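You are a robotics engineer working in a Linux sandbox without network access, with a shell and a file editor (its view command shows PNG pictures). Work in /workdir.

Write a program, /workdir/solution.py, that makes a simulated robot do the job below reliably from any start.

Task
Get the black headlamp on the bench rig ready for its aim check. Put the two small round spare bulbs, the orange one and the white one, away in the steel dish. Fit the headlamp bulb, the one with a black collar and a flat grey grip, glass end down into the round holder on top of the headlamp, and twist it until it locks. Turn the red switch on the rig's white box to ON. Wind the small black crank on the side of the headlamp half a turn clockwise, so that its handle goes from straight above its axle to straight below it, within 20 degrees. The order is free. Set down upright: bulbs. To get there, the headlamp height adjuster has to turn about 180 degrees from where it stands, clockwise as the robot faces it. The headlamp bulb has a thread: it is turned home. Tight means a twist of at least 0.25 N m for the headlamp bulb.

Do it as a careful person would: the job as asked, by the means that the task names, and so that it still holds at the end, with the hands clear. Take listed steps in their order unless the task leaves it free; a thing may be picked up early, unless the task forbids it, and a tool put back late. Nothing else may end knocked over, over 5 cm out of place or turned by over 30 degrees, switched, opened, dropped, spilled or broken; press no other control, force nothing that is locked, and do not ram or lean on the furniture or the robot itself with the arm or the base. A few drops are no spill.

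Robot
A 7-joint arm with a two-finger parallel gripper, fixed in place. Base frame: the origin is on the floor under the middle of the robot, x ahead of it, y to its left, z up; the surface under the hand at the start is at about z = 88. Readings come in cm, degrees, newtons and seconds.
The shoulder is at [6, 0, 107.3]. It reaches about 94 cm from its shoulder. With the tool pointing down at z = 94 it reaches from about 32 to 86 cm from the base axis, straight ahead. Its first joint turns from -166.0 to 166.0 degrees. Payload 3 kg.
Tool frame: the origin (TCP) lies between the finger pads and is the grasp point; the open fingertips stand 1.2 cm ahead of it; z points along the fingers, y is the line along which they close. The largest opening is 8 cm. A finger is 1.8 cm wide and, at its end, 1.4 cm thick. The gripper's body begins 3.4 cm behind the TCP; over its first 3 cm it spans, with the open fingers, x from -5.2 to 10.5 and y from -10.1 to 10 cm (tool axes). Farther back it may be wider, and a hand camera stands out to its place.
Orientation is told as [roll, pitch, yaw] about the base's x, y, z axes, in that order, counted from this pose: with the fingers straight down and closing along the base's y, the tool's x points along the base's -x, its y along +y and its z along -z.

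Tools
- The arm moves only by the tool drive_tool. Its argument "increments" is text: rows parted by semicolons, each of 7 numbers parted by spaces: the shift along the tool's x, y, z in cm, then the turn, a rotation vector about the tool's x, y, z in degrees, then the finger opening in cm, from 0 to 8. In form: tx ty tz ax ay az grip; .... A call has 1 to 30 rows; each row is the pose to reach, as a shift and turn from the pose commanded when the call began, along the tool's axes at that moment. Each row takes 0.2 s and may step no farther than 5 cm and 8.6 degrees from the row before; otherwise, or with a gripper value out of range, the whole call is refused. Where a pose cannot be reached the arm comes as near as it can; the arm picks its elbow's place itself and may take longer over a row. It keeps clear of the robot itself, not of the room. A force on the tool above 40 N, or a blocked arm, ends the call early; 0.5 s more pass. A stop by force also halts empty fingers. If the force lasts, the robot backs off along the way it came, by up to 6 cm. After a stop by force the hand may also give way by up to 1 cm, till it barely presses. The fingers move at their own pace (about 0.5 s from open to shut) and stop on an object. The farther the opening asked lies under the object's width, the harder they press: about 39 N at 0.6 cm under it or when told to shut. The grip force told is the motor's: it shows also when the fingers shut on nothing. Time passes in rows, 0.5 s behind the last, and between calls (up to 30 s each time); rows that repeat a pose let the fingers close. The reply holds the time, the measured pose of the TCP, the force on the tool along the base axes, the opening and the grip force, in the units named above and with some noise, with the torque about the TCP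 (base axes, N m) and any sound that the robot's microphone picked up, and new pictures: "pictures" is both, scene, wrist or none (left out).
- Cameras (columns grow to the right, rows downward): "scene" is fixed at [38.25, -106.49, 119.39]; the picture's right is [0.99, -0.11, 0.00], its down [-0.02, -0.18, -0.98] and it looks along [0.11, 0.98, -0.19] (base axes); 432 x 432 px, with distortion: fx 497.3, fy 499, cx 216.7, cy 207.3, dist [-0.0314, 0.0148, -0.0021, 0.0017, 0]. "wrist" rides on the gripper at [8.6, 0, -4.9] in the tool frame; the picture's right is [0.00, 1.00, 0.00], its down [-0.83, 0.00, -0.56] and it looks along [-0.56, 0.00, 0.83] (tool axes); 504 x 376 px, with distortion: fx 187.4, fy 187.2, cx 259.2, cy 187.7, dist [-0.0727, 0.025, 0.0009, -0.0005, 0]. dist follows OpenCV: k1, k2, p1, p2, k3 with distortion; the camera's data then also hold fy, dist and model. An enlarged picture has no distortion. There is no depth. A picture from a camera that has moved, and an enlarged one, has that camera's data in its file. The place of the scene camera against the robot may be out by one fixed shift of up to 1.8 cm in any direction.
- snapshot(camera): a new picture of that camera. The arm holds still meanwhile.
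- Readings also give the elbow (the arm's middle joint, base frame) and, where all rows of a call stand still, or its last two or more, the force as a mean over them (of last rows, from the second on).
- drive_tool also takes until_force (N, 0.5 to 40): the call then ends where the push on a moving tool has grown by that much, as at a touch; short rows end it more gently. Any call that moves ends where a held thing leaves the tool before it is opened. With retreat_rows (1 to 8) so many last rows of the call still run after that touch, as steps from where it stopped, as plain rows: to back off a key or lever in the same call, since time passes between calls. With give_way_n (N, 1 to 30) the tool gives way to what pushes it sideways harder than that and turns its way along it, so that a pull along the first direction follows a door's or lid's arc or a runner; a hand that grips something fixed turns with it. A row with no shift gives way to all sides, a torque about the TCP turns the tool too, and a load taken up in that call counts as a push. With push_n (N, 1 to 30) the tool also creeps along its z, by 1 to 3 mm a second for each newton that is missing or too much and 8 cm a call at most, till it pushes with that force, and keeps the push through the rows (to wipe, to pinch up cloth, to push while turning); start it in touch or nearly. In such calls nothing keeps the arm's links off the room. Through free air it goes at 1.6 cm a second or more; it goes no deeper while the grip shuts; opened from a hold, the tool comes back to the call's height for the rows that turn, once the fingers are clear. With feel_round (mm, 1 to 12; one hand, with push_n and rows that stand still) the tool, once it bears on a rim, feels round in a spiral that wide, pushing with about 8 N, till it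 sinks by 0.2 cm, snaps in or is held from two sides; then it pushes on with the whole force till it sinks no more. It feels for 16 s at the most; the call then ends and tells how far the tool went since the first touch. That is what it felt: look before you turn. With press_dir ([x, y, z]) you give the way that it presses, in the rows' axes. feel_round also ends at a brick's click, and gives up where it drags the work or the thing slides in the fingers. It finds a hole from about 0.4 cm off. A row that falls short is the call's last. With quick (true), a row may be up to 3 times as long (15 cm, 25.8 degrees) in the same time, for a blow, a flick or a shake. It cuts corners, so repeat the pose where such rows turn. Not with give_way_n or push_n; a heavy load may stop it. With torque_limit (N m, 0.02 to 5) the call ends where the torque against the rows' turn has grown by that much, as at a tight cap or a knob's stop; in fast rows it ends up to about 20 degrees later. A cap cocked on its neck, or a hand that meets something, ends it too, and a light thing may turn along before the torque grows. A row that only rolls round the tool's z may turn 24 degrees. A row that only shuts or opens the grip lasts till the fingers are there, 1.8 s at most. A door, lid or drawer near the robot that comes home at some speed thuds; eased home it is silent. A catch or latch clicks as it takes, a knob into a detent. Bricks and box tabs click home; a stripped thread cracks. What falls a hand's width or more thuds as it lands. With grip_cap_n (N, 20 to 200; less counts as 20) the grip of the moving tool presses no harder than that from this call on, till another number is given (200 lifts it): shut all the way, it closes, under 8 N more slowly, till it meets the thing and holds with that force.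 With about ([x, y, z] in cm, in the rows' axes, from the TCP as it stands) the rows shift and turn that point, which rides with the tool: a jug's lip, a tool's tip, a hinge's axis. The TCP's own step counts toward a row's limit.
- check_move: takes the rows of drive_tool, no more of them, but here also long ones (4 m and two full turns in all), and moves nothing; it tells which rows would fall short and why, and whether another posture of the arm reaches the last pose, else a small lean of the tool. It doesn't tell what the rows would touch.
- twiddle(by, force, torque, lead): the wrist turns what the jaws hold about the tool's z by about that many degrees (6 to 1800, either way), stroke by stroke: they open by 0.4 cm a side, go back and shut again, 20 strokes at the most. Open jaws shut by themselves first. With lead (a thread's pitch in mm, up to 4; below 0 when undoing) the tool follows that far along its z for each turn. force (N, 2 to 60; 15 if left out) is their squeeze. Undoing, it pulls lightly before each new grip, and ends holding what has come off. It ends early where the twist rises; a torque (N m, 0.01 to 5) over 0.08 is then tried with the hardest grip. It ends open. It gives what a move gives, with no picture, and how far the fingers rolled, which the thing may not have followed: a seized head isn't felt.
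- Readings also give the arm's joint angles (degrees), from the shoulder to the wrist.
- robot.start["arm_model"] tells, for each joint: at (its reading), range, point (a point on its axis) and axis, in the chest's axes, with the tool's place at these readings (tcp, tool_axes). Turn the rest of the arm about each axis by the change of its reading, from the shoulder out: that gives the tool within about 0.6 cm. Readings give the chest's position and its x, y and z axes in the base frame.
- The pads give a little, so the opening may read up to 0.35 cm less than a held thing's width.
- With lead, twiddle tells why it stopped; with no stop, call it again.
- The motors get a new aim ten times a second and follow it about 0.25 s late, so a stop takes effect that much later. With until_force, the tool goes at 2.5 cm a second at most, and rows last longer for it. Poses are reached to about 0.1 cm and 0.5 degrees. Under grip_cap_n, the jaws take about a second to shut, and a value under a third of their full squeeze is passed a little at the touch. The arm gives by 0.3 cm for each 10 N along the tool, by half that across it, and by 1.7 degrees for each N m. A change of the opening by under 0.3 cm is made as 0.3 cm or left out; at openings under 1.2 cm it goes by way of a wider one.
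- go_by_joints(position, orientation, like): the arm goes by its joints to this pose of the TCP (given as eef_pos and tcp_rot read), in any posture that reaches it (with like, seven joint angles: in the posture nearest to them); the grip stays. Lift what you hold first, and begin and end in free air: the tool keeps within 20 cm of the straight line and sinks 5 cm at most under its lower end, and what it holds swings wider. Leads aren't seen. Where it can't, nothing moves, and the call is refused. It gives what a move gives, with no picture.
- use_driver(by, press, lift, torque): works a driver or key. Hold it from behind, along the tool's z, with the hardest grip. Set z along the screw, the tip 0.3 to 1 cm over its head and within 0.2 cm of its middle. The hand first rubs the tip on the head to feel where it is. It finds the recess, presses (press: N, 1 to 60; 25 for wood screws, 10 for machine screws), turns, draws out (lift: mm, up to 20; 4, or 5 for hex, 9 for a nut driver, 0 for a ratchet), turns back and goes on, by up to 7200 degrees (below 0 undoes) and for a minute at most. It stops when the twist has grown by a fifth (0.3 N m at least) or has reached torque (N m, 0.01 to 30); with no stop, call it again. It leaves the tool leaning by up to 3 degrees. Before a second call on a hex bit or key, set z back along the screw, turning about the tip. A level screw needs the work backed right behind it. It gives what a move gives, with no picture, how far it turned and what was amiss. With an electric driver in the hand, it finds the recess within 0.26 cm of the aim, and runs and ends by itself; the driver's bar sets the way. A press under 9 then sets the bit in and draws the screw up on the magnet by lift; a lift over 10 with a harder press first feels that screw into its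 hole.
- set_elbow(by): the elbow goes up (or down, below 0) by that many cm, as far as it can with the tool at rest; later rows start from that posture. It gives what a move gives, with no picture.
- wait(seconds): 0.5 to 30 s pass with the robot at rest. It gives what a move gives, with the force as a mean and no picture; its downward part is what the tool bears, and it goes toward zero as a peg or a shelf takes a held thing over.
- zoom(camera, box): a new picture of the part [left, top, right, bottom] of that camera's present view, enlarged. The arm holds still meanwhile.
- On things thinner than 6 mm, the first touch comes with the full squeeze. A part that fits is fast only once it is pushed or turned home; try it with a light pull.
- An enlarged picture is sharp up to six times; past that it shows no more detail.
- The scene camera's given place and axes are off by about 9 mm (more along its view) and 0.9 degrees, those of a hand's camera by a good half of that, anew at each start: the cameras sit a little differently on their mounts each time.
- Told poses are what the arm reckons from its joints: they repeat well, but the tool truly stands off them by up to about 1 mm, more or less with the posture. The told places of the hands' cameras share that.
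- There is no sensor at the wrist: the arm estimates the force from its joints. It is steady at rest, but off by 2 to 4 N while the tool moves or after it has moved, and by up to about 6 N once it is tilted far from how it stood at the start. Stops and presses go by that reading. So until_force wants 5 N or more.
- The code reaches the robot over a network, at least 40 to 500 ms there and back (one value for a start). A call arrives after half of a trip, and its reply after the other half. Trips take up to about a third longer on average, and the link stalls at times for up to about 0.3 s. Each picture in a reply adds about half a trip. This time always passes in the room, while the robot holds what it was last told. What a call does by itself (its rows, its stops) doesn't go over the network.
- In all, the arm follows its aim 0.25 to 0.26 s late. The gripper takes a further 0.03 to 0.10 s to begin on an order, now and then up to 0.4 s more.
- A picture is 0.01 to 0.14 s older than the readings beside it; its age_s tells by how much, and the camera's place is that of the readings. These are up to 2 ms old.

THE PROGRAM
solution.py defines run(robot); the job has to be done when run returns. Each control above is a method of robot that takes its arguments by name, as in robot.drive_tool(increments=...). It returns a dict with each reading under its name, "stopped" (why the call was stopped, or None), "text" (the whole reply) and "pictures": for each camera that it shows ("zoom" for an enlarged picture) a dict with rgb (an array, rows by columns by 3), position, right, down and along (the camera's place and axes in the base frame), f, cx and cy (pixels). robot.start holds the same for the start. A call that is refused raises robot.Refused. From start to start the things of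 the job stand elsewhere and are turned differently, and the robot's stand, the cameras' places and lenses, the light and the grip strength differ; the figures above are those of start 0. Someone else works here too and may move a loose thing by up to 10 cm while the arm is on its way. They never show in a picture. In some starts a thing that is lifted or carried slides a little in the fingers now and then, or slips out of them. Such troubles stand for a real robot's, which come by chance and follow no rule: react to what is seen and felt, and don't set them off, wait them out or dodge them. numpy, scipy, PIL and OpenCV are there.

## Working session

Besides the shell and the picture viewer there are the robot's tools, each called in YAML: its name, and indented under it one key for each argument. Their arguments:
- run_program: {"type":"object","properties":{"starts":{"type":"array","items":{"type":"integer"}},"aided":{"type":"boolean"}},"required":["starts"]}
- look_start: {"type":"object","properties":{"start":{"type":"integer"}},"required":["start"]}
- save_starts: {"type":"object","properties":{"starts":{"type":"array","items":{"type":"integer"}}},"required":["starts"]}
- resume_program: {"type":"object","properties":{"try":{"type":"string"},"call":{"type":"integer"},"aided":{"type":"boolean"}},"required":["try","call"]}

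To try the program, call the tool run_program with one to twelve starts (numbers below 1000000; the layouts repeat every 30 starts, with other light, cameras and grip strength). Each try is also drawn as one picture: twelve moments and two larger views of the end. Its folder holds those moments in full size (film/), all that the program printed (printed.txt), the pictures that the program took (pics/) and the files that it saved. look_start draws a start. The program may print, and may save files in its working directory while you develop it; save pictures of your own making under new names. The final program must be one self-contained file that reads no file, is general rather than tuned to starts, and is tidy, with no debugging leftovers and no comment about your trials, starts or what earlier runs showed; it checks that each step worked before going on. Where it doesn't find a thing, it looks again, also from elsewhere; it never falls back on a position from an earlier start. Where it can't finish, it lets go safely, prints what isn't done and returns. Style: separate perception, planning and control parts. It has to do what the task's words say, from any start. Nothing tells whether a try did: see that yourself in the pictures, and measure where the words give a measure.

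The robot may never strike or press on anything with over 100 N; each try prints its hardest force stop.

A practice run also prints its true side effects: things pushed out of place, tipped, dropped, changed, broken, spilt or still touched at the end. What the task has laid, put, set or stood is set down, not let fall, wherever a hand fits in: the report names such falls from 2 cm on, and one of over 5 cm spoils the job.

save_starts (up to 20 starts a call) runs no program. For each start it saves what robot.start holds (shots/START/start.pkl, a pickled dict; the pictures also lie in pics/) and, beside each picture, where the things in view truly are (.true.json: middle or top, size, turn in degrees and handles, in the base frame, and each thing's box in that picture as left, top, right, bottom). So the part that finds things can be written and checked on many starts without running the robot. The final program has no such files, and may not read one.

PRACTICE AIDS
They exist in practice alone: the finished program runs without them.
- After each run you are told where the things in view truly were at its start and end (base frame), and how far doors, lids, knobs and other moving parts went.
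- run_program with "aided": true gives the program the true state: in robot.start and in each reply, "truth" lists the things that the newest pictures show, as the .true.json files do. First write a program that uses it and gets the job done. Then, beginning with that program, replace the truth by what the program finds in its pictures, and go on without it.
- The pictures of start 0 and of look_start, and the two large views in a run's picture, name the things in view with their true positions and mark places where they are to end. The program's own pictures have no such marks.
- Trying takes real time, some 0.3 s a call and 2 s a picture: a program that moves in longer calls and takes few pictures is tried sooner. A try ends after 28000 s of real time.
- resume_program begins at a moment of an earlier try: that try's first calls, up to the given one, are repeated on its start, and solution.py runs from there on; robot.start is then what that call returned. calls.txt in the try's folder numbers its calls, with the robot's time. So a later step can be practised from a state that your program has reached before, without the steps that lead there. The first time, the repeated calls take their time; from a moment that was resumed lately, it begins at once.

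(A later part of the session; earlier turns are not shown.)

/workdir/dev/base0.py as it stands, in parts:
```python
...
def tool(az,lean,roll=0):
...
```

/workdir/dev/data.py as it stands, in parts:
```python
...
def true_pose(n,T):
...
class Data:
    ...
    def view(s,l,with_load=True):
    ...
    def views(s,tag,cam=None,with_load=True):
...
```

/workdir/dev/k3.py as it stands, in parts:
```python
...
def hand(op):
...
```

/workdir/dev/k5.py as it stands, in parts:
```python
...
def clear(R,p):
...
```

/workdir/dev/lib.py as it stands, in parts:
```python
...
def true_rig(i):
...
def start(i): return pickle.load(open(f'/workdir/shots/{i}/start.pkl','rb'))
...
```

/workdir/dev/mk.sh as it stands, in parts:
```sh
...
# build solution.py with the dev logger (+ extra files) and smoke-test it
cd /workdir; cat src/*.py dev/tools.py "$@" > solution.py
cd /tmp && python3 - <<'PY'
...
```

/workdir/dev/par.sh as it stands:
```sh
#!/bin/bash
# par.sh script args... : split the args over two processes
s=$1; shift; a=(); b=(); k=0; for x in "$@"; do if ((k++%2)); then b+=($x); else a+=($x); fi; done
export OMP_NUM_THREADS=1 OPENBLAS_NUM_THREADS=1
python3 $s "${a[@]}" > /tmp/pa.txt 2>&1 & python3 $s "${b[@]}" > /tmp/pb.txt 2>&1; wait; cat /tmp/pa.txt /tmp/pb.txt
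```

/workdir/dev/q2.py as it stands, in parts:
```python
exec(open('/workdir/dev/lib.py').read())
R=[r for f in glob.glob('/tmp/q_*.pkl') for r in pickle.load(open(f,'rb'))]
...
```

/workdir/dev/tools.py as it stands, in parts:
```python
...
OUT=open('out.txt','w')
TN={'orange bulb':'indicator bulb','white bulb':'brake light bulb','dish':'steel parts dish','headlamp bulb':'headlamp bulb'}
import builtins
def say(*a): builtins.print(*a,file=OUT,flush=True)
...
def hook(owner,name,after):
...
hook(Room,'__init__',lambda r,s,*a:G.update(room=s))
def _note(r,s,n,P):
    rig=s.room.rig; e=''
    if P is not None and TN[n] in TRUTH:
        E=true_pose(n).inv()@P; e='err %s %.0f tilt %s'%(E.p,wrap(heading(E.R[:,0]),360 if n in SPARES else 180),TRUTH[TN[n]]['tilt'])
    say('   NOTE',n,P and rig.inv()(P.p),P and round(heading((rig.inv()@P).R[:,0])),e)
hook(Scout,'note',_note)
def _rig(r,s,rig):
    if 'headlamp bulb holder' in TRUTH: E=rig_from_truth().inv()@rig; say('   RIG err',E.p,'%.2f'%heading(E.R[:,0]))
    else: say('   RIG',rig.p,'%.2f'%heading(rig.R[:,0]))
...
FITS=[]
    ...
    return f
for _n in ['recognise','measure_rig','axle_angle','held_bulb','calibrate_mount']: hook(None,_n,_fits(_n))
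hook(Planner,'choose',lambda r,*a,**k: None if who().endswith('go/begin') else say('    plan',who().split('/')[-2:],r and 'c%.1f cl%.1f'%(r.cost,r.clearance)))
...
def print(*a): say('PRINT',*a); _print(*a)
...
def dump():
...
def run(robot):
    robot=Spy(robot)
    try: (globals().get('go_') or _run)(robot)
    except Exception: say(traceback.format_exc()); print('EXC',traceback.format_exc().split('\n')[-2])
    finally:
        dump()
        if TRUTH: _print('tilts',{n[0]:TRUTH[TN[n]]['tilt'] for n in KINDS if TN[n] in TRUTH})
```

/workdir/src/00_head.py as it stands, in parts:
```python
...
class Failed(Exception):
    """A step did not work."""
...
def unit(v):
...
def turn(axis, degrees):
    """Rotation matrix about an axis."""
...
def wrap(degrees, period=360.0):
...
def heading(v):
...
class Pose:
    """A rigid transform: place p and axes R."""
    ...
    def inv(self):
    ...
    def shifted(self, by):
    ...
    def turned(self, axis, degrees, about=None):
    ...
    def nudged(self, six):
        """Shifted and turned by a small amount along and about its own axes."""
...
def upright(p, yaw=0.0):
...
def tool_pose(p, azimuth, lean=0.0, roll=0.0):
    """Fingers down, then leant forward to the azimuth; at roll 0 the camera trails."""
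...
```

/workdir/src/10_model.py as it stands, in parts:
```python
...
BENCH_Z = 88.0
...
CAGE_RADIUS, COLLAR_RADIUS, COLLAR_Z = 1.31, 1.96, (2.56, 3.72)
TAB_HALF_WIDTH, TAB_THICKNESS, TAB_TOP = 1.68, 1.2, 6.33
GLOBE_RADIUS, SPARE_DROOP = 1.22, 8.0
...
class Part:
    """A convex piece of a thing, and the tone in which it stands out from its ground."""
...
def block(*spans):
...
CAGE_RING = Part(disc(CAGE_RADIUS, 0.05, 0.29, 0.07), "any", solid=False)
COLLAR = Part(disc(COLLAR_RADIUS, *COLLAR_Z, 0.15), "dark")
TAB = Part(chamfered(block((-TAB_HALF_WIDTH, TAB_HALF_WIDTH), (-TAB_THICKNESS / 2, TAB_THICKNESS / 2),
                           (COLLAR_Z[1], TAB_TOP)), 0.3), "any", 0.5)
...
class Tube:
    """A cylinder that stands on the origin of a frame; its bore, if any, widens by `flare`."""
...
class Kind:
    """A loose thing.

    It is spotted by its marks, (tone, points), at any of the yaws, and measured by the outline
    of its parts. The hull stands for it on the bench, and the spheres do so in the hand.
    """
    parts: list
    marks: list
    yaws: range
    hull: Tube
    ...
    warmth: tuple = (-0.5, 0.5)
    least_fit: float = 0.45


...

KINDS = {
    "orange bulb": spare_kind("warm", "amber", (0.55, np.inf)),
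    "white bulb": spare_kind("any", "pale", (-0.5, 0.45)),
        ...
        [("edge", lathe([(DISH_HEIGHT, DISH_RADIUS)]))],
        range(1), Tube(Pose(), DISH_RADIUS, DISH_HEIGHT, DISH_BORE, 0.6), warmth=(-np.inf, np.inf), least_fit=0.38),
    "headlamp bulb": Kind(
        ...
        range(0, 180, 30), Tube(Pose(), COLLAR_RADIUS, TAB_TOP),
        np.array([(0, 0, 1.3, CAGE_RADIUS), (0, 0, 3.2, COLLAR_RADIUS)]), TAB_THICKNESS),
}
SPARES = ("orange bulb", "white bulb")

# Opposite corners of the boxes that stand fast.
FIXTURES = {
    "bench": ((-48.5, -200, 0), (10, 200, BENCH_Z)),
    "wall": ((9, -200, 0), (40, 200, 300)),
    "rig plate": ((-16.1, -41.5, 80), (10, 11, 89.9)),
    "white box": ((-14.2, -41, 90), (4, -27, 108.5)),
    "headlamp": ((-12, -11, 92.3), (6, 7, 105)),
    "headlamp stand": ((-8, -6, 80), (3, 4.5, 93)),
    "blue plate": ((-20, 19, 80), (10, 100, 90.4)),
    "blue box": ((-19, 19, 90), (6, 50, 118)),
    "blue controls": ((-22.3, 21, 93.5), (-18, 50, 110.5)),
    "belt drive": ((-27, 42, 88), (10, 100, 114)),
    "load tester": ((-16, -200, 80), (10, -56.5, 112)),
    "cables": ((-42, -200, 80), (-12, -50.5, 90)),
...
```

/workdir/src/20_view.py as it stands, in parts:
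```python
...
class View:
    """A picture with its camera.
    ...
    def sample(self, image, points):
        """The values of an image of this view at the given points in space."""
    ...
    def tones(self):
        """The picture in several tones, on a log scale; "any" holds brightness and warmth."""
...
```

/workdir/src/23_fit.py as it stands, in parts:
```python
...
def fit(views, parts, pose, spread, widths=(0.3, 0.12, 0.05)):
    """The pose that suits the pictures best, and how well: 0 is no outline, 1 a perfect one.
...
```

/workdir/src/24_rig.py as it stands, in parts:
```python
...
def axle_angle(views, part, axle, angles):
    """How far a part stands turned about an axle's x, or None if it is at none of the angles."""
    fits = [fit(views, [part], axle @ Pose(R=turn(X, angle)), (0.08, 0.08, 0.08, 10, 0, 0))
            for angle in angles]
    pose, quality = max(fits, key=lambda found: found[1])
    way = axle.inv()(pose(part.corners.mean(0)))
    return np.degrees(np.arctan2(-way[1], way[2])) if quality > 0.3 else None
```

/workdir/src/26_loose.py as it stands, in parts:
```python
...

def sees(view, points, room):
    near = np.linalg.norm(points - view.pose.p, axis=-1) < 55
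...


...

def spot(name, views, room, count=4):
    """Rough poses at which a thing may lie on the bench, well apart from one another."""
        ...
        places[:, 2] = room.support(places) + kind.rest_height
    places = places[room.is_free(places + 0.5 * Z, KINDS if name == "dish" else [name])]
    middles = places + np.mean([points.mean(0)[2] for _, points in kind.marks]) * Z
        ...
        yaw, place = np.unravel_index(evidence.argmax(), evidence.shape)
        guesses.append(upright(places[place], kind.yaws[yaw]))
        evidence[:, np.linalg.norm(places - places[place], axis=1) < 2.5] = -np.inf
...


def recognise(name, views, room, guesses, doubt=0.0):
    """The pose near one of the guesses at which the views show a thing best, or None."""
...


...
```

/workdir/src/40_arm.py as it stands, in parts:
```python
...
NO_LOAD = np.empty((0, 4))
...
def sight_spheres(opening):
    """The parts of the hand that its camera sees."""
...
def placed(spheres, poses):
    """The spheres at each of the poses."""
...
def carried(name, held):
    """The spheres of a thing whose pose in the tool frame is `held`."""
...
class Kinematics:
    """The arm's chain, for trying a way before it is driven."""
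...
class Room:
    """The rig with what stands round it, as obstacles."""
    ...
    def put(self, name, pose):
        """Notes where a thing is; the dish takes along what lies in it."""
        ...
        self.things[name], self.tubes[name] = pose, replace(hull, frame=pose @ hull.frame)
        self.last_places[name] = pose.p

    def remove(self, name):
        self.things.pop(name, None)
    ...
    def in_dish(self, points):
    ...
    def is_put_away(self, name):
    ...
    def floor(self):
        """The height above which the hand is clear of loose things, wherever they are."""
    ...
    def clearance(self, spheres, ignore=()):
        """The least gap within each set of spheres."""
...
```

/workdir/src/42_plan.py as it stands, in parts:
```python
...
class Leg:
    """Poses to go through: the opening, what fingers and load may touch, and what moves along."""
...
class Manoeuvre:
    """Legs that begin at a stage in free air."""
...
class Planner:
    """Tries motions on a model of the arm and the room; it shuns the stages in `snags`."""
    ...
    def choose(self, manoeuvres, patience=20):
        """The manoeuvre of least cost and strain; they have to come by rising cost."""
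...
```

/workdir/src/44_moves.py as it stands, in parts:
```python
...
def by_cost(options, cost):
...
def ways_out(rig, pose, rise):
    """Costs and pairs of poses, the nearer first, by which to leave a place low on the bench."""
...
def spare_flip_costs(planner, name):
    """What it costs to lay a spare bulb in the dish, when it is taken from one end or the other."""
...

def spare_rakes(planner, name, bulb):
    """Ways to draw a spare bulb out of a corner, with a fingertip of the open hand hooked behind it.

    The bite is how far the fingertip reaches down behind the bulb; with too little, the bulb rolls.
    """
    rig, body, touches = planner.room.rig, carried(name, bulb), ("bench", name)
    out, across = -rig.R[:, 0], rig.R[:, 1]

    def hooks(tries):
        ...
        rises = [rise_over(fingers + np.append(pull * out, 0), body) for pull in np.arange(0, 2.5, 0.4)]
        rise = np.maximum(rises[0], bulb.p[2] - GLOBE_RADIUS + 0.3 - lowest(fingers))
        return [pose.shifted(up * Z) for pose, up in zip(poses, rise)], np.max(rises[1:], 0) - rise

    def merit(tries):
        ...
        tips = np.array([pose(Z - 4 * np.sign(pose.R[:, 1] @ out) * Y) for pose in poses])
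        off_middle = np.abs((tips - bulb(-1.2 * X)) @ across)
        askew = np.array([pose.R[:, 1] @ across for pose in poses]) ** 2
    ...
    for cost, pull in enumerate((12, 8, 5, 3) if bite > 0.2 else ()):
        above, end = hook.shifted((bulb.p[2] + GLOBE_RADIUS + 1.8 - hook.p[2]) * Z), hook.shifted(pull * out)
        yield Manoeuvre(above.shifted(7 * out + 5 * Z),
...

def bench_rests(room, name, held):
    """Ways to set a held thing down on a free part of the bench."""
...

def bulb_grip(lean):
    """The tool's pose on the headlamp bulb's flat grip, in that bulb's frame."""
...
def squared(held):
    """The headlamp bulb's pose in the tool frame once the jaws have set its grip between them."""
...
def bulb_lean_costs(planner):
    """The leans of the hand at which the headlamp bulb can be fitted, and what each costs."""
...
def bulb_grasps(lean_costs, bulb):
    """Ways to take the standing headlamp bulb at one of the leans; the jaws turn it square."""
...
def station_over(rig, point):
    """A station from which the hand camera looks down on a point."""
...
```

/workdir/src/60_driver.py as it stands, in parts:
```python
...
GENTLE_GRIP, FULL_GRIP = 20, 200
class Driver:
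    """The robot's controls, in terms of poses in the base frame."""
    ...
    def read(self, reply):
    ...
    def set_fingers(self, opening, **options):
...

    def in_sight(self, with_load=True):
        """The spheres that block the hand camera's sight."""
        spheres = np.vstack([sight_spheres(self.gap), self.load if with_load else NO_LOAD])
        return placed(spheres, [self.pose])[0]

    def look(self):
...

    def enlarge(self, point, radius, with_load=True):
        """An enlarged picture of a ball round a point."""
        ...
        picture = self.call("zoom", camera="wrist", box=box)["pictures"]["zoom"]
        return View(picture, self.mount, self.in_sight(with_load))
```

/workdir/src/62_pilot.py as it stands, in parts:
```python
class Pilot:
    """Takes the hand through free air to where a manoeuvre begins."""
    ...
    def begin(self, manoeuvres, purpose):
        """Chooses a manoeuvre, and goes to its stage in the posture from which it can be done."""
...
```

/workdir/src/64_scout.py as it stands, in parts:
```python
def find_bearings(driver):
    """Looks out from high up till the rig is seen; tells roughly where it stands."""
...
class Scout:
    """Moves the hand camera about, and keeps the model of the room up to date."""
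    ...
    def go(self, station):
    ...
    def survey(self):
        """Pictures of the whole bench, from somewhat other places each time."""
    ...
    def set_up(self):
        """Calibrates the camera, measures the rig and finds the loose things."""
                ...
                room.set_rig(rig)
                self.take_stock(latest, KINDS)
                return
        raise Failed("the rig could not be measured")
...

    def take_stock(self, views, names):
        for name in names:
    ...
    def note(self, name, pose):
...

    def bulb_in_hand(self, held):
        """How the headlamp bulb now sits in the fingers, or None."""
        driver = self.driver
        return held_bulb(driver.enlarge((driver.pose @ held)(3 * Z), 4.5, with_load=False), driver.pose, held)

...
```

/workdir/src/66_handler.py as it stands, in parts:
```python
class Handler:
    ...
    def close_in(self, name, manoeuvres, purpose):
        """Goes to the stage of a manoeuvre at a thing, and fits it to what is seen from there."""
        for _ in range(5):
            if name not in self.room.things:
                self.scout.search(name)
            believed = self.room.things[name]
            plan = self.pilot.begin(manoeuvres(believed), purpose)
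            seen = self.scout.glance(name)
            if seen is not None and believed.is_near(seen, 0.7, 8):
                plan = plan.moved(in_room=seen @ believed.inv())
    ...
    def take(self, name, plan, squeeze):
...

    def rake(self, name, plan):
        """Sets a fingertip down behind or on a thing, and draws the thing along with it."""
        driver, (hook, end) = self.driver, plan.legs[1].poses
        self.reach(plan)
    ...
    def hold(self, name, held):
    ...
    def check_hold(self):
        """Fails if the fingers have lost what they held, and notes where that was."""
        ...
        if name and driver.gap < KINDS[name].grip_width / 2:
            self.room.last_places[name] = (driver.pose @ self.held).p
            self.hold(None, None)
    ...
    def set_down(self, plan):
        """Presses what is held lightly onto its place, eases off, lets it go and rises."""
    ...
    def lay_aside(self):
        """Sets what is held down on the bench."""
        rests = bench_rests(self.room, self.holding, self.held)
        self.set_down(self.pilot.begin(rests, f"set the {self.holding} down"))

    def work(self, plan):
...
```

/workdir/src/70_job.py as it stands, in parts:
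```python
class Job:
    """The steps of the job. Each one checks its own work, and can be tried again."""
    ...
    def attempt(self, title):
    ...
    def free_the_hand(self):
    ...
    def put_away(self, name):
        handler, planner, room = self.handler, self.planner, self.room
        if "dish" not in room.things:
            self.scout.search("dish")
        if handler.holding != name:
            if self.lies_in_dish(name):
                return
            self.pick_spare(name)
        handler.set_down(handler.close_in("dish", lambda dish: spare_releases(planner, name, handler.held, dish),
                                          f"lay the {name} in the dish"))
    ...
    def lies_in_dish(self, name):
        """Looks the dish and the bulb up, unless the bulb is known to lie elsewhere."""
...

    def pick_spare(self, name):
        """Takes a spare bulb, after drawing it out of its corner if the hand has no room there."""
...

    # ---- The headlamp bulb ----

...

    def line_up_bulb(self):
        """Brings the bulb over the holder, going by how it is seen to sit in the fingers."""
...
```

View /tmp/a.png

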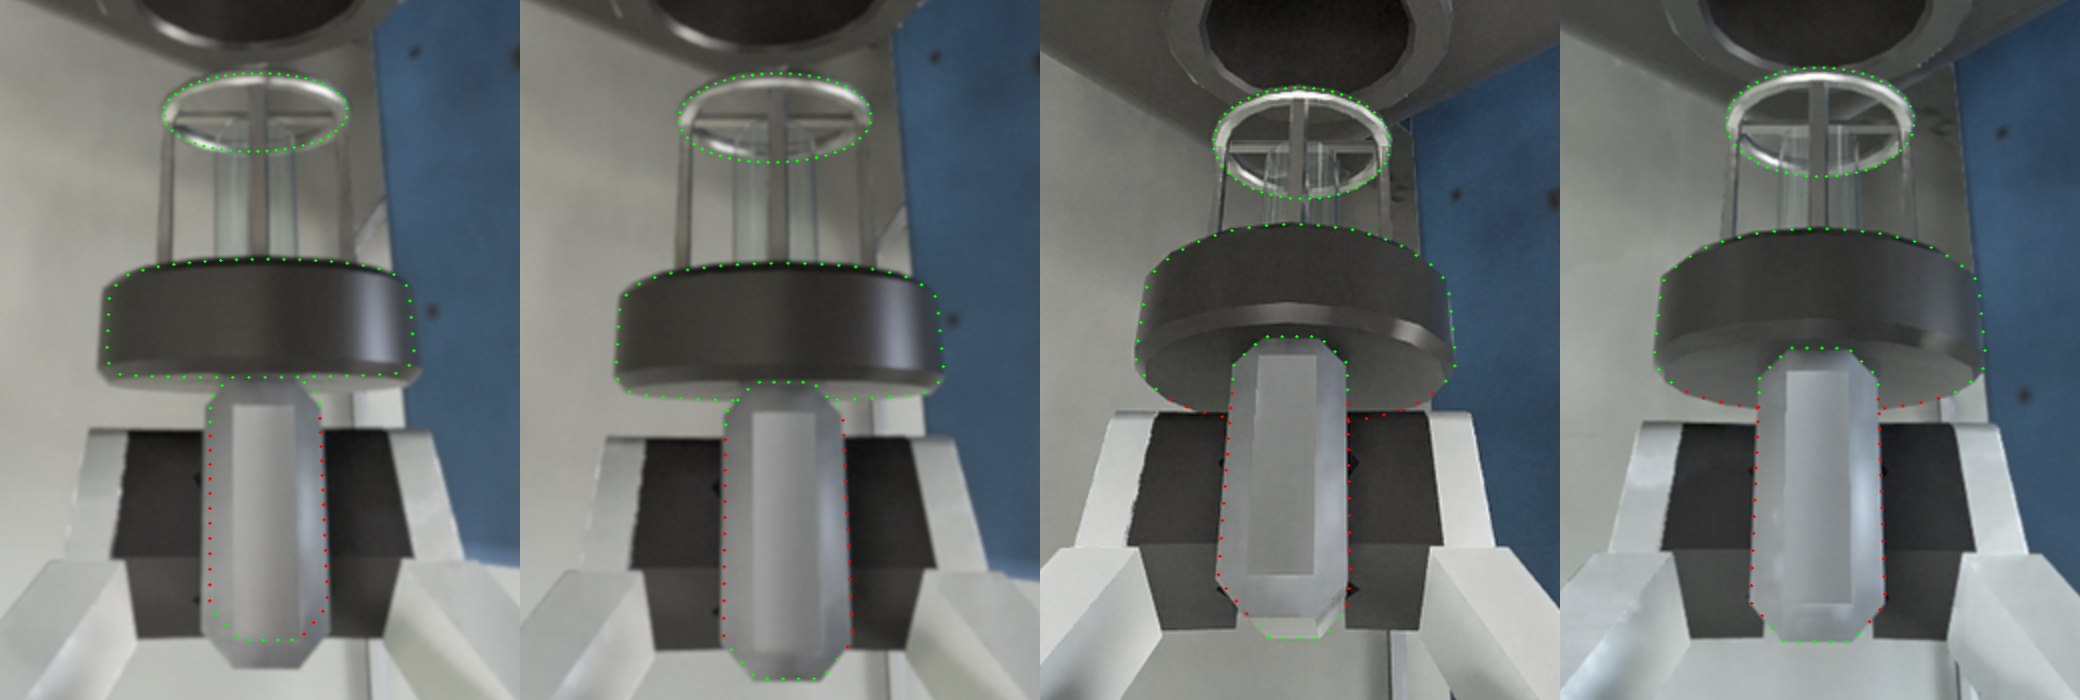

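```bash
cd /workdir && cat > dev/q3.py <<'E'
exec(open('/workdir/dev/data.py').read())
def variant(view,tool,held,tones,weights,starts,fine):
    middle = held(3 * Z)
    along = unit((middle - tool.inv()(view.pose.p)) * (X + Z))
    sight = Pose(middle, np.column_stack([np.cross(Y, along), Y, along]))
    inside = sight.inv() @ held
    parts = [Part(inside(part.corners), t, w, solid=part.solid) for part,t,w in zip((CAGE_RING, COLLAR, TAB),tones,weights)]
    roughs=[fit([view], parts, tool @ sight @ Pose(aside * X), (0.4, 0.05, 0.3, 0, 4, 0), (0.3, 0.15))[0] for aside in (0,0.7,-0.7)]
    if starts: roughs.append(tool@sight)
    fits=[fit([view], parts, r, fine, (0.1, 0.06, 0.04)) for r in roughs]
    pose, quality = max(fits, key=lambda found: found[1])
    if starts>1:
        fits=[fit([view], parts, pose.nudged(np.array([0,0,d,0,a,0])), (0.04,0.03,0.15,0,1.5,0), (0.06, 0.04)) for d,a in ((0,3),(0,-3),(.3,0),(-.3,0))]+[(pose,quality)]
        pose, quality = max(fits, key=lambda found: found[1])
    return tool.inv() @ pose @ inside,quality
F=(0.06, 0.04, 0.3, 0, 2, 0)
VAR={'now':(True,('any',)*3,(1,1,1),0,F),'open':(False,('any',)*3,(1,1,1),1,F),'light':(False,('any','any','light'),(1,1,1),1,F),'dark':(False,('any','dark','any'),(1,1,1),1,F),
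 'open2':(False,('any',)*3,(1,1,1),2,F),'dark2':(False,('any','dark','any'),(1,1,1),2,F)}
for run in sys.argv[1:]:
    D=Data(run); R=[]; random=np.random.default_rng(3)
    for l in [l for l in D.L if 'bulb_in_hand' in l['tag']][:3]:
        v=D.view(l,False); o=View(dict(l['pic'],rgb=v.rgb),D.mount); T=v.truth
        if T['headlamp bulb']['tilt']>0: continue
        lean=np.degrees(np.arccos(-v.tool.R[2,2])); nominal=bulb_grip(lean).inv(); true=true_pose('headlamp bulb',T).p
        for k in range(3):
            held=nominal if k==0 else nominal.turned(Y,random.uniform(-10,10),np.zeros(3)).shifted(random.uniform(-.5,.5,3)*(X+Z))
            for name,(mask,*a) in VAR.items():
                P,q=variant(v if mask else o,v.tool,held,*a); W=v.tool@squared(P)
                R.append((name,D.i,k,lean,q,np.linalg.norm((W(3.165*Z)-true)[:2]),np.degrees(np.arccos(min(1,W.R[2,2]))),np.linalg.norm((W.p-true)[:2])))
    pickle.dump(R,open(f'/tmp/h_{run}.pkl','wb'))
E
time timeout 570 dev/par.sh dev/q3.py $(cd runs; ls -d 019_* 020_* 021_*) | tail -5
cat > dev/q4.py <<'E'
import pickle,glob,numpy as np
np.set_printoptions(precision=2,suppress=True,linewidth=170)
R=[r for f in glob.glob('/tmp/h_*.pkl') for r in pickle.load(open(f,'rb'))]
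for n in dict.fromkeys(r[0] for r in R):
    A=np.array([r[1:] for r in R if r[0]==n]); print(n,len(A),'q',np.sort(A[:,3])[:4],'foot med %.2f'%np.median(A[:,6]),np.sort(A[:,6])[-7:],'tilt med %.1f'%np.median(A[:,5]),np.sort(A[:,5])[-5:],A[np.argsort(A[:,6])[-5:],0])
E
python3 dev/q4.py
```

```text
now 48 q [0.4  0.44 0.45 0.45] foot med 0.11 [0.21 0.22 0.22 0.31 0.33 0.34 0.82] tilt med 0.4 [1.99 2.4  2.79 2.82 8.02] [18. 20. 20. 20. 20.]
open 48 q [0.52 0.52 0.53 0.54] foot med 0.10 [0.15 0.15 0.15 0.16 0.16 0.18 0.19] tilt med 0.5 [0.67 0.76 1.66 1.68 1.69] [42. 42. 42. 18. 18.]
light 48 q [0.44 0.44 0.44 0.45] foot med 0.13 [0.23 0.27 0.27 0.28 0.29 0.29 0.29] tilt med 0.5 [1.18 1.22 2.03 2.05 2.11] [20. 20. 20. 20. 20.]
dark 48 q [0.48 0.49 0.51 0.51] foot med 0.11 [0.15 0.15 0.15 0.15 0.15 0.16 0.24] tilt med 0.4 [0.75 1.31 1.84 1.85 2.6 ] [22. 42. 42. 42. 18.]
open2 48 q [0.52 0.52 0.53 0.54] foot med 0.10 [0.15 0.16 0.16 0.16 0.19 0.19 0.26] tilt med 0.5 [0.62 0.63 0.76 1.68 1.72] [42. 42. 18. 18. 18.]
dark2 48 q [0.51 0.51 0.51 0.51] foot med 0.11 [0.15 0.15 0.16 0.16 0.18 0.18 0.19] tilt med 0.4 [0.73 0.75 1.71 1.75 1.79] [42. 42. 18. 18. 18.]
real	2m5.720s
user	3m37.626s
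sys	0m0.333s
```

```bash
cd /workdir && cp -r src /tmp/src_bak1 && grep -h 'recognise dish \[[0-9.]*\]' runs/0{19,20,21}_*/out.txt | sort | uniq -c | head -5; python3 - <<'E'
def sub(p,old,new,count=1):
    s=open(p).read(); assert old in s,(p,old); open(p,'w').write(s.replace(old,new) if count==0 else s.replace(old,new,count))
def between(p,a,b,new):
    s=open(p).read(); i=s.index(a); j=s.index(b,i) if b else len(s); open(p,'w').write(s[:i]+new+s[j:])
m='src/10_model.py'
sub(m,'''    It is spotted by its marks, (tone, points), at any of the yaws, and measured by the outline
    of its parts. The hull stands for it on the bench, and the spheres do so in the hand.
''','''    It is spotted by its marks, (tone, points), at any of the yaws, and measured by the outline
    of its parts, at any of the rolls and with some play about its axes. The hull stands for it
    on the bench, and the spheres do so in the hand.
''')
sub(m,'''    least_fit: float = 0.45
''','''    rolls: tuple = (0,)
    play: tuple = (0, 0, 12)
''')
sub(m,'warmth=(-np.inf, np.inf), least_fit=0.38),','warmth=(-np.inf, np.inf), play=(0, 0, 0)),')
sub(m,'''KINDS = {
''','''# The headlamp bulb's frame in that of the fallen one, whose origin is the middle of its collar.
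LAID = Pose(-np.mean(COLLAR_Z) * X, turn(Y, 90))

KINDS = {
''')
sub(m,'''(0, 0, 3.2, COLLAR_RADIUS)]), TAB_THICKNESS),
}
SPARES = ("orange bulb", "white bulb")
''','''(0, 0, 3.2, COLLAR_RADIUS)]), TAB_THICKNESS),
    "fallen bulb": Kind(
        [replace(part, corners=LAID(part.corners)) for part in (COLLAR, TAB, CAGE_RING)],
        [("dark", block([0], np.linspace(-1.5, 1.5, 5), [1])), ("edge", block((-3, -2, 3), (-1.2, 0, 1.2), [0]))],
        range(0, 360, 20), Tube(LAID, COLLAR_RADIUS, TAB_TOP),
        np.array([(-2, 0, 0, CAGE_RADIUS), (0, 0, 0, COLLAR_RADIUS), (2, 0, 0, TAB_HALF_WIDTH)]),
        2 * COLLAR_RADIUS, COLLAR_RADIUS, rolls=(0, 45, 90, 135), play=(0, 10, 12)),
}
SPARES = ("orange bulb", "white bulb")
BULB_FORMS = ("headlamp bulb", "fallen bulb")


def forms(name):
    """The kinds as which a thing may turn up."""
    return BULB_FORMS if name in BULB_FORMS else (name,)

''')
l='src/26_loose.py'
sub(l,'''def sees(view''','''LEAST_FIT, SURE_FIT = 0.34, 0.5


@dataclass
class Sighting:
    name: str
    pose: Pose
    quality: float = 0.0


def best_first(sightings):
    return sorted(sightings, key=lambda sighting: -sighting.quality)


def sees(view''')
sub(l,'KINDS if name == "dish" else [name])]','KINDS if name == "dish" else forms(name))]')
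sub(l,'guesses.append(upright(places[place], kind.yaws[yaw]))','guesses.append(Sighting(name, upright(places[place], kind.yaws[yaw])))')
sub(l,'def spot(name, views, room, count=4):','def spot(name, views, room, count=6):')
between(l,'def recognise(',None,'''def recognise(guess, views, room):
    """A sighting near a guess, if the views bear one out."""
    kind = KINDS[guess.name]
    seeing = [view for view in views if sees(view, guess.pose(kind.parts[0].corners), room).mean() > 0.4]
    if not seeing:
        return None
    rolled = [[replace(part, corners=part.corners @ turn(X, roll).T) for part in kind.parts] for roll in kind.rolls]
    pose, quality = best_fit(fit(seeing, parts, guess.pose, (0.4, 0.4, 0, *kind.play)) for parts in rolled)
    warmth = np.median([view.sample(view.tones["warm"], pose(kind.marks[0][1])) for view in seeing])
    if quality > LEAST_FIT and kind.warmth[0] < warmth < kind.warmth[1]:
        return Sighting(guess.name, pose, quality)
    return None


def find(name, views, room):
    """The likeliest sightings of a thing in any of its forms."""
    guesses = [guess for form in forms(name) for guess in spot(form, views, room)]
    return best_first(filter(None, (recognise(guess, views, room) for guess in guesses)))[:3]


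def held_bulb(view, tool, held):
    """The headlamp bulb's pose in the tool frame, or None; it may have slid between the pads."""
    middle = held(3 * Z)
    along = unit((middle - tool.inv()(view.pose.p)) * (X + Z))
    sight = Pose(middle, np.column_stack([np.cross(Y, along), Y, along]))
    inside = sight.inv() @ held
    parts = [Part(inside(part.corners), "any", solid=part.solid) for part in (CAGE_RING, COLLAR, TAB)]
    roughs = [fit([view], parts, tool @ sight @ Pose(aside * X), (0.4, 0.05, 0.3, 0, 4, 0), (0.3, 0.15))[0]
              for aside in (0, 0.7, -0.7)]
    pose, quality = best_fit(fit([view], parts, rough, (0.06, 0.04, 0.3, 0, 2, 0), (0.1, 0.06, 0.04))
                             for rough in (tool @ sight, *roughs))
    return tool.inv() @ pose @ inside if quality > 0.42 else None
''')
open('src/23_fit.py','a').write('''

def best_fit(fits):
    return max(fits, key=lambda found: found[1])
''')
sub('src/24_rig.py','''    fits = [fit(views, [part], axle @ Pose(R=turn(X, angle)), (0.08, 0.08, 0.08, 10, 0, 0))
            for angle in angles]
    pose, quality = max(fits, key=lambda found: found[1])
''','''    pose, quality = best_fit(fit(views, [part], axle @ Pose(R=turn(X, angle)), (0.08, 0.08, 0.08, 10, 0, 0))
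                             for angle in angles)
''')
d='src/60_driver.py'
sub(d,'''    def in_sight(self, with_load=True):
        """The spheres that block the hand camera's sight."""
        spheres = np.vstack([sight_spheres(self.gap), self.load if with_load else NO_LOAD])
        return placed(spheres, [self.pose])[0]
''','''    def in_sight(self):
        """The spheres that block the hand camera's sight."""
        return placed(np.vstack([sight_spheres(self.gap), self.load]), [self.pose])[0]
''')
sub(d,'def enlarge(self, point, radius, with_load=True):','def enlarge(self, point, radius, in_hand=False):')
sub(d,'self.mount, self.in_sight(with_load))','self.mount, () if in_hand else self.in_sight())')
s='src/64_scout.py'
sub(s,'''                self.take_stock(latest, KINDS)
''','''                for name in (*SPARES, "dish", "headlamp bulb"):
                    self.note(name, find(name, latest, room))
''')
between(s,'    def take_stock(','    def bulb_in_hand','''    def note(self, name, sightings):
        """Puts the first of the sightings of a thing into the model; tells whether there is one."""
        for form in forms(name):
            self.room.remove(form)
        if sightings:
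            self.room.put(sightings[0].name, sightings[0].pose)
        return bool(sightings)

    def close_look(self, guess):
        corners = guess.pose(np.vstack([part.corners for part in KINDS[guess.name].parts]))
        middle = corners.mean(0)
        view = self.driver.enlarge(middle, np.linalg.norm(corners - middle, axis=1).max() + 1.5)
        return recognise(guess, [view], self.room)

    def glance(self, name):
        """Looks for a thing from where the hand is: first at its last place, then all round."""
        room = self.room
        seen = [self.close_look(Sighting(form, room.things[form])) for form in forms(name) if form in room.things]
        if not any(sighting and sighting.quality > SURE_FIT for sighting in seen):
            seen += map(self.close_look, find(name, [self.driver.look()], room))
        return self.note(name, best_first(filter(None, seen)))

    def look_down(self, name, place):
        self.go(station_over(self.room.rig, place))
        return self.glance(name)

    def search(self, name):
        """Finds a thing anew: from over the place where it last was, else on the whole bench."""
        if name in self.room.last_places and self.look_down(name, self.room.last_places[name]):
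            return
        for _ in range(2):
            for sighting in find(name, self.survey(), self.room):
                self.note(name, [sighting])
                if self.look_down(name, sighting.pose.p):
                    return
        raise Failed(f"the {name} was not found")

''')
sub(s,'4.5, with_load=False)','4.5, in_hand=True)')
E
cat > dev/f1.py <<'E'
exec(open('/workdir/dev/data.py').read())
D=Data('021_start19'); V=D.views('search/survey'); T=V[0].truth
D.room.put('dish',true_pose('dish',T))
print(D.rig.inv()(T['headlamp bulb']['centre']))
for k in range(3):
    v=V[8*k:8*k+8]; t=time.time()
    for form in BULB_FORMS:
        for g in spot(form,v,D.room):
            s=recognise(g,v,D.room); P=D.rig.inv()@(s or g).pose
            if s or form!='headlamp bulb': print(form,P.p,round(heading(P.R[:,0])),round(np.degrees(np.arcsin(P.R[2,0]))),s and round(s.quality,2))
    print(time.time()-t)
E
python3 dev/f1.py
```

```text
      1     recognise dish [0.37] 
      5     recognise dish [0.38] 
      9     recognise dish [0.39] 
     13     recognise dish [0.41] 
     13     recognise dish [0.42] 
[-23.12 -12.2   90.  ]
headlamp bulb [-38.87  44.27  88.  ] 143 0 0.4
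fallen bulb [-19.   -13.    89.96] -5 0 None
fallen bulb [-23.18 -12.29  89.96] 27 0 0.48
fallen bulb [-8.5   7.5  91.86] 95 0 None
fallen bulb [-36.   -20.5   89.96] 95 0 None
fallen bulb [-33.5  -20.    89.96] 115 0 None
fallen bulb [-3.5  13.   89.96] -165 0 None
12.727771282196045
headlamp bulb [-38.83  43.53  88.  ] 154 0 0.44
fallen bulb [-22.94 -12.34  89.96] 26 1 0.47
fallen bulb [-19.   -13.    89.96] -5 0 None
fallen bulb [-41.47  41.52  89.96] -179 -8 0.37
fallen bulb [-29.    37.    89.96] 135 0 None
fallen bulb [-39.51  42.84  89.97] -165 -25 0.44
fallen bulb [-3.5  12.5  89.96] -165 0 None
8.651318311691284
headlamp bulb [-38.79  44.12  88.  ] 150 0 0.43
fallen bulb [-23.   -12.24  89.96] 29 1 0.48
fallen bulb [-19.   -12.    89.96] -5 0 None
fallen bulb [-8.5   7.5  91.86] 95 0 None
fallen bulb [-8.5  13.   89.96] 75 0 None
fallen bulb [-41.44  41.79  89.96] -179 -8 0.38
fallen bulb [-18.5  -14.5   89.96] 155 0 None
12.809428691864014
```

```bash
cd /workdir && cat > dev/ed.py <<'E'
def sub(p,old,new,count=1):
    p='/workdir/'+p; s=open(p).read(); assert old in s,(p,old); open(p,'w').write(s.replace(old,new) if count==0 else s.replace(old,new,count))
def between(p,a,b,new):
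    p='/workdir/'+p; s=open(p).read(); i=s.index(a); j=s.index(b,i) if b else len(s); open(p,'w').write(s[:i]+new+s[j:])
E
python3 - <<'E'
exec(open('/workdir/dev/ed.py').read())
m='src/44_moves.py'
sub(m,'''def spare_rakes(planner, name, bulb):
    """Ways to draw a spare bulb out of a corner, with a fingertip of the open hand hooked behind it.
''','''def rakes(planner, name, bulb):
    """Ways to draw a lying bulb out of a corner, with a fingertip of the open hand hooked behind it.
''')
sub(m,'''    out, across = -rig.R[:, 0], rig.R[:, 1]
''','''    out, across, radius = -rig.R[:, 0], rig.R[:, 1], KINDS[name].rest_height
''')
sub(m,'rise = np.maximum(rises[0], bulb.p[2] - GLOBE_RADIUS + 0.3','rise = np.maximum(rises[0], bulb.p[2] - radius + 0.3')
sub(m,'(tips - bulb(-1.2 * X))','(tips - body[:, :3].mean(0))')
sub(m,'(bulb.p[2] + GLOBE_RADIUS + 1.8','(bulb.p[2] + radius + 1.8')
between(m,'def bench_rests(','def bulb_grip(','''def rest_poses(name):
    """Costs and poses in which to leave a thing; the fallen bulb is stood up, else laid handy for that."""
    lying = [(0, upright(KINDS[name].rest_height * Z, yaw)) for yaw in range(0, 360, 45)]
    if name != "fallen bulb":
        return lying
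    return ([(0, upright(np.zeros(3), yaw) @ LAID.inv()) for yaw in range(0, 360, 45)]
            + [(10, pose) for _, pose in lying[2::4]])


def bench_rests(room, name, held):
    """Ways to set a held thing down on a free part of the bench."""
    width, load, rests = KINDS[name].grip_width, carried(name, held), rest_poses(name)
    options = by_cost([(-28, -33, -38), range(-20, 31, 5), range(len(rests))],
                      lambda x, y, k: ((x + 33) / 8) ** 2 + ((y - 5) / 15) ** 2 + rests[k][0])
    for cost, x, y, k in options:
        place = room.rig @ Pose((x, y, BENCH_Z)) @ rests[k][1]
        if room.clearance(np.array([[*place.p, 4.0]]), ("bench",)) > 0 and not room.in_dish(place.p):
            tool = place @ held.inv()
            stage = tool.shifted((room.floor() + 0.3 - BENCH_Z) * Z)
            yield Manoeuvre(stage, [Leg([tool], width, ("bench",), load), Leg([stage], width + 2, ("bench",))], cost)


def collar_grasps(rig, bulb):
    """Ways to take the fallen bulb by its collar; best from the end with the grip, to stand it up."""
    def cost(slant, flip, side):
        handy = slant < 50 and not flip
        return (((slant - 40) / 8) ** 2 if handy else 6 + ((slant - 90) / 30) ** 2) + (side / 12) ** 2

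    for base, slant, flip, side in by_cost([(35, 40, 46, 60, 75, 90, 105, 120), (0, 180), range(-20, 21, 10)], cost):
        grasp = bulb @ tool_pose(np.zeros(3), 180, 90 - slant, 180 + flip).turned(X, side) @ Pose(-0.6 * Z)
        for extra, near, stage in ways_out(rig, grasp, 8.0):
            yield Manoeuvre(stage, [Leg([near, grasp], 2 * COLLAR_RADIUS + 1.6, moves=("fallen bulb",))], base + extra)


''')
a='src/40_arm.py'
sub(a,'''        self.last_places[name] = pose.p

''','''        self.note_place(name, pose.p)

    def note_place(self, name, place):
        self.last_places.update(dict.fromkeys(forms(name), place))

''')
h='src/66_handler.py'
sub(h,'''            if name not in self.room.things:
                self.scout.search(name)
            believed = self.room.things[name]
            plan = self.pilot.begin(manoeuvres(believed), purpose)
            seen = self.scout.glance(name)
''','''            if self.scout.locate(name) != name:
                break
            believed = self.room.things[name]
            plan = self.pilot.begin(manoeuvres(believed), purpose)
            self.scout.glance(name)
            seen = self.room.things.get(name)
''')
sub(h,'self.room.last_places[name] = (driver.pose @ self.held).p','self.room.note_place(name, (driver.pose @ self.held).p)')
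sub(h,'''    def rake(self, name, plan):
        """Sets a fingertip down behind or on a thing, and draws the thing along with it."""
''','''    def pick_up(self, name, grasps):
        """Takes a lying bulb, after drawing it out of its corner if the hand has no room there."""
        for _ in range(5):
            try:
                return self.take(name, self.close_in(name, grasps, f"take the {name}"), GENTLE_GRIP)
            except Cramped:
                hooks = functools.partial(rakes, self.planner, name)
                self.rake(name, self.close_in(name, hooks, f"draw the {name} out"))
                self.scout.search(name)
        raise Failed(f"the {name} stays in its corner")

    def rake(self, name, plan):
        """Sets a fingertip down behind a thing, and draws the thing along with it."""
''')
sub(h,'''        """Sets what is held down on the bench."""
        rests = bench_rests(self.room, self.holding, self.held)
        self.set_down(self.pilot.begin(rests, f"set the {self.holding} down"))
''','''        """Sets what is held down on the bench; how it has come to rest is left to be seen."""
        name = self.holding
        self.set_down(self.pilot.begin(bench_rests(self.room, name, self.held), f"set the {name} down"))
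        self.room.remove(name)
''')
s='src/64_scout.py'
sub(s,'''    def bulb_in_hand(''','''    def locate(self, name):
        """The form in which a thing lies about; it is searched for if that is not known."""
        if self.room.things.keys().isdisjoint(forms(name)):
            self.search(name)
        return next(form for form in forms(name) if form in self.room.things)

    def bulb_in_hand(''')
j='src/70_job.py'
sub(j,'''        if "dish" not in room.things:
            self.scout.search("dish")
        if handler.holding != name:
            if self.lies_in_dish(name):
                return
            self.pick_spare(name)
''','''        self.scout.locate("dish")
        if handler.holding != name:
            if self.lies_in_dish(name):
                return
            handler.pick_up(name, functools.partial(spare_grasps, planner, name, spare_flip_costs(planner, name)))
''')
sub(j,'''        if name not in self.room.things:
            self.scout.search(name)
        return self.room.is_put_away(name)
''','''        return self.room.is_put_away(self.scout.locate(name))
''')
between(j,'    def pick_spare(','    # ---- The headlamp bulb','')
sub(j,'''        if handler.holding != name:
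            lean_costs''','''        if handler.holding != name:
            self.stand_bulb()
            lean_costs''')
sub(j,'''    def line_up_bulb(self):''','''    def stand_bulb(self):
        """Stands the headlamp bulb on the bench if it has fallen over."""
        for _ in range(4):
            self.free_the_hand()
            if self.scout.locate("headlamp bulb") != "fallen bulb":
                return
            self.handler.pick_up("fallen bulb", functools.partial(collar_grasps, self.room.rig))
        raise Failed("the headlamp bulb does not stay standing")

    def line_up_bulb(self):''')
t='dev/tools.py'
between(t,'def _note(','def _rig(','''def _note(r,s,n,S):
    rig=s.room.rig; e=''; P=S[0].pose if S else None
    if P is not None and TN[n] in TRUTH:
        t=TRUTH[TN[n]]
        if S[0].name=='fallen bulb': e='FALLEN err %s pitch %.0f tilt %s'%(P.p-t['centre'],np.degrees(np.arcsin(P.R[2,0])),t['tilt'])
        else: E=true_pose(n).inv()@P; e='err %s %.0f tilt %s'%(E.p,wrap(heading(E.R[:,0]),360 if n in SPARES else 180),t['tilt'])
    say('   NOTE',n,P and rig.inv()(P.p),P and round(heading((rig.inv()@P).R[:,0])),e,'q',[x.name[0]+'%.2f'%x.quality for x in S])
hook(Scout,'note',_note)
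''')
sub(t,"for _n in ['recognise','measure_rig'","hook(None,'recognise',lambda *a,**k:FITS.clear())\nfor _n in ['measure_rig'")
sub(t,"'headlamp bulb':'headlamp bulb'}","'headlamp bulb':'headlamp bulb','fallen bulb':'headlamp bulb'}")
sub(t,"for n in KINDS if TN[n] in TRUTH}","for n in list(KINDS)[:4] if TN[n] in TRUTH}")
E
cat > dev/k6.py <<'E'
exec(open('/workdir/dev/lib.py').read())
for i in map(int,sys.argv[1:]):
    st=start(i); arm=Kinematics(st); rig=true_rig(i); room=Room(rig,arm.shoulder); pl=Planner(arm,room)
    print('layout',i,rig.p,round(heading(rig.R[:,0])))
    for x,y in ((-33,5),(-23,-10)):
        row=[]
        for yaw in range(0,360,45):
            P=rig@upright((x,y,89.96),yaw); room.put('fallen bulb',P); m=pl.choose(collar_grasps(rig,P)); room.remove('fallen bulb')
            if m is None: row.append('--'); continue
            held=m.legs[0].poses[-1].inv()@P; r=pl.choose(bench_rests(room,'fallen bulb',held))
            row.append('%.0f/%s'%(m.cost,r and ('%.0f'%r.cost+('S' if (r.legs[0].poses[0]@held).R[2,0]>.9 else 'L'))))
        print('  ',x,y,row)
E
dev/mk.sh; time dev/par.sh dev/k6.py 0 19 12 22
```

```text
unknown names: set()
Nothing is done: drive_tool was refused ('smoke').
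layout 0 [ 82. -15.   0.] 0
   -33 5 ['6/10L', '6/10L', '1/0S', '2/0S', '6/10L', '1/0S', '1/0S', '6/10L']
   -23 -10 ['7/10L', '6/10L', '8/10L', '1/0S', '1/0S', '1/0S', '1/0S', '8/10L']
layout 12 [ 47.38 -68.59   0.  ] -45
   -33 5 ['6/10L', '6/10L', '1/0S', '1/0S', '6/0S', '1/0S', '1/0S', '6/10L']
   -23 -10 ['7/10L', '6/10L', '8/10L', '1/0S', '1/0S', '1/0S', '1/0S', '8/10L']
layout 19 [61.52 47.38  0.  ] 45
   -33 5 ['6/10L', '6/10L', '1/0S', '3/0S', '6/10L', '3/0S', '1/0S', '6/10L']
   -23 -10 ['7/10L', '6/10L', '8/10L', '2/0S', '1/0S', '1/0S', '1/0S', '8/10L']
layout 22 [87.  5.  0.] 0
   -33 5 ['6/10L', '6/10L', '1/0S', '1/0S', '6/0S', '1/0S', '1/0S', '6/10L']
   -23 -10 ['7/10L', '6/10L', '8/10L', '1/0S', '2/0S', '1/0S', '1/0S', '8/10L']
real	0m24.520s
user	0m47.326s
sys	0m0.086s
```

```bash
cd /workdir && cat > dev/drop.py <<'E'
def go_(robot):
    driver, arm = Driver(robot), Kinematics(robot.start)
    room = Room(find_bearings(driver), arm.shoulder); scout = Scout(Pilot(driver, Planner(arm, room))); scout.set_up()
    job=Job(scout); handler=job.handler; name='headlamp bulb'; random=np.random.default_rng(int(abs(robot.start['eef_pos'][0]*100)))
    costs=bulb_lean_costs(job.planner); res=[]
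    def grab():
        if handler.holding!=name:
            job.stand_bulb(); handler.take(name,handler.close_in(name, lambda bulb: bulb_grasps(costs, bulb), "take"), FULL_GRIP); handler.hold(name, squared(handler.held))
    job.steps['grab']=grab
    for k in range(7):
        if not job.attempt('grab'): res.append('FAIL'); break
        res.append('ok')
        if k==6: break
        u=random.uniform(0.1,0.6); P=room.rig@upright((-32+32*u+random.normal()*2,-5+random.normal()*5,96+20*u),random.uniform(60,150))
        try: job.pilot.begin([Manoeuvre(P@handler.held.inv(),[Leg([],1.2,(),driver.load)])],'drop')
        except Failed: continue
        driver.set_fingers(3); driver.set_fingers(0)
        say('DROP',room.rig.inv()(P.p))
        with contextlib.suppress(Failed): handler.check_hold()
    print(res)
E
dev/mk.sh dev/drop.py
```

```text
unknown names: set()
EXC <run_path>.Failed: drive_tool was refused ('smoke')
```

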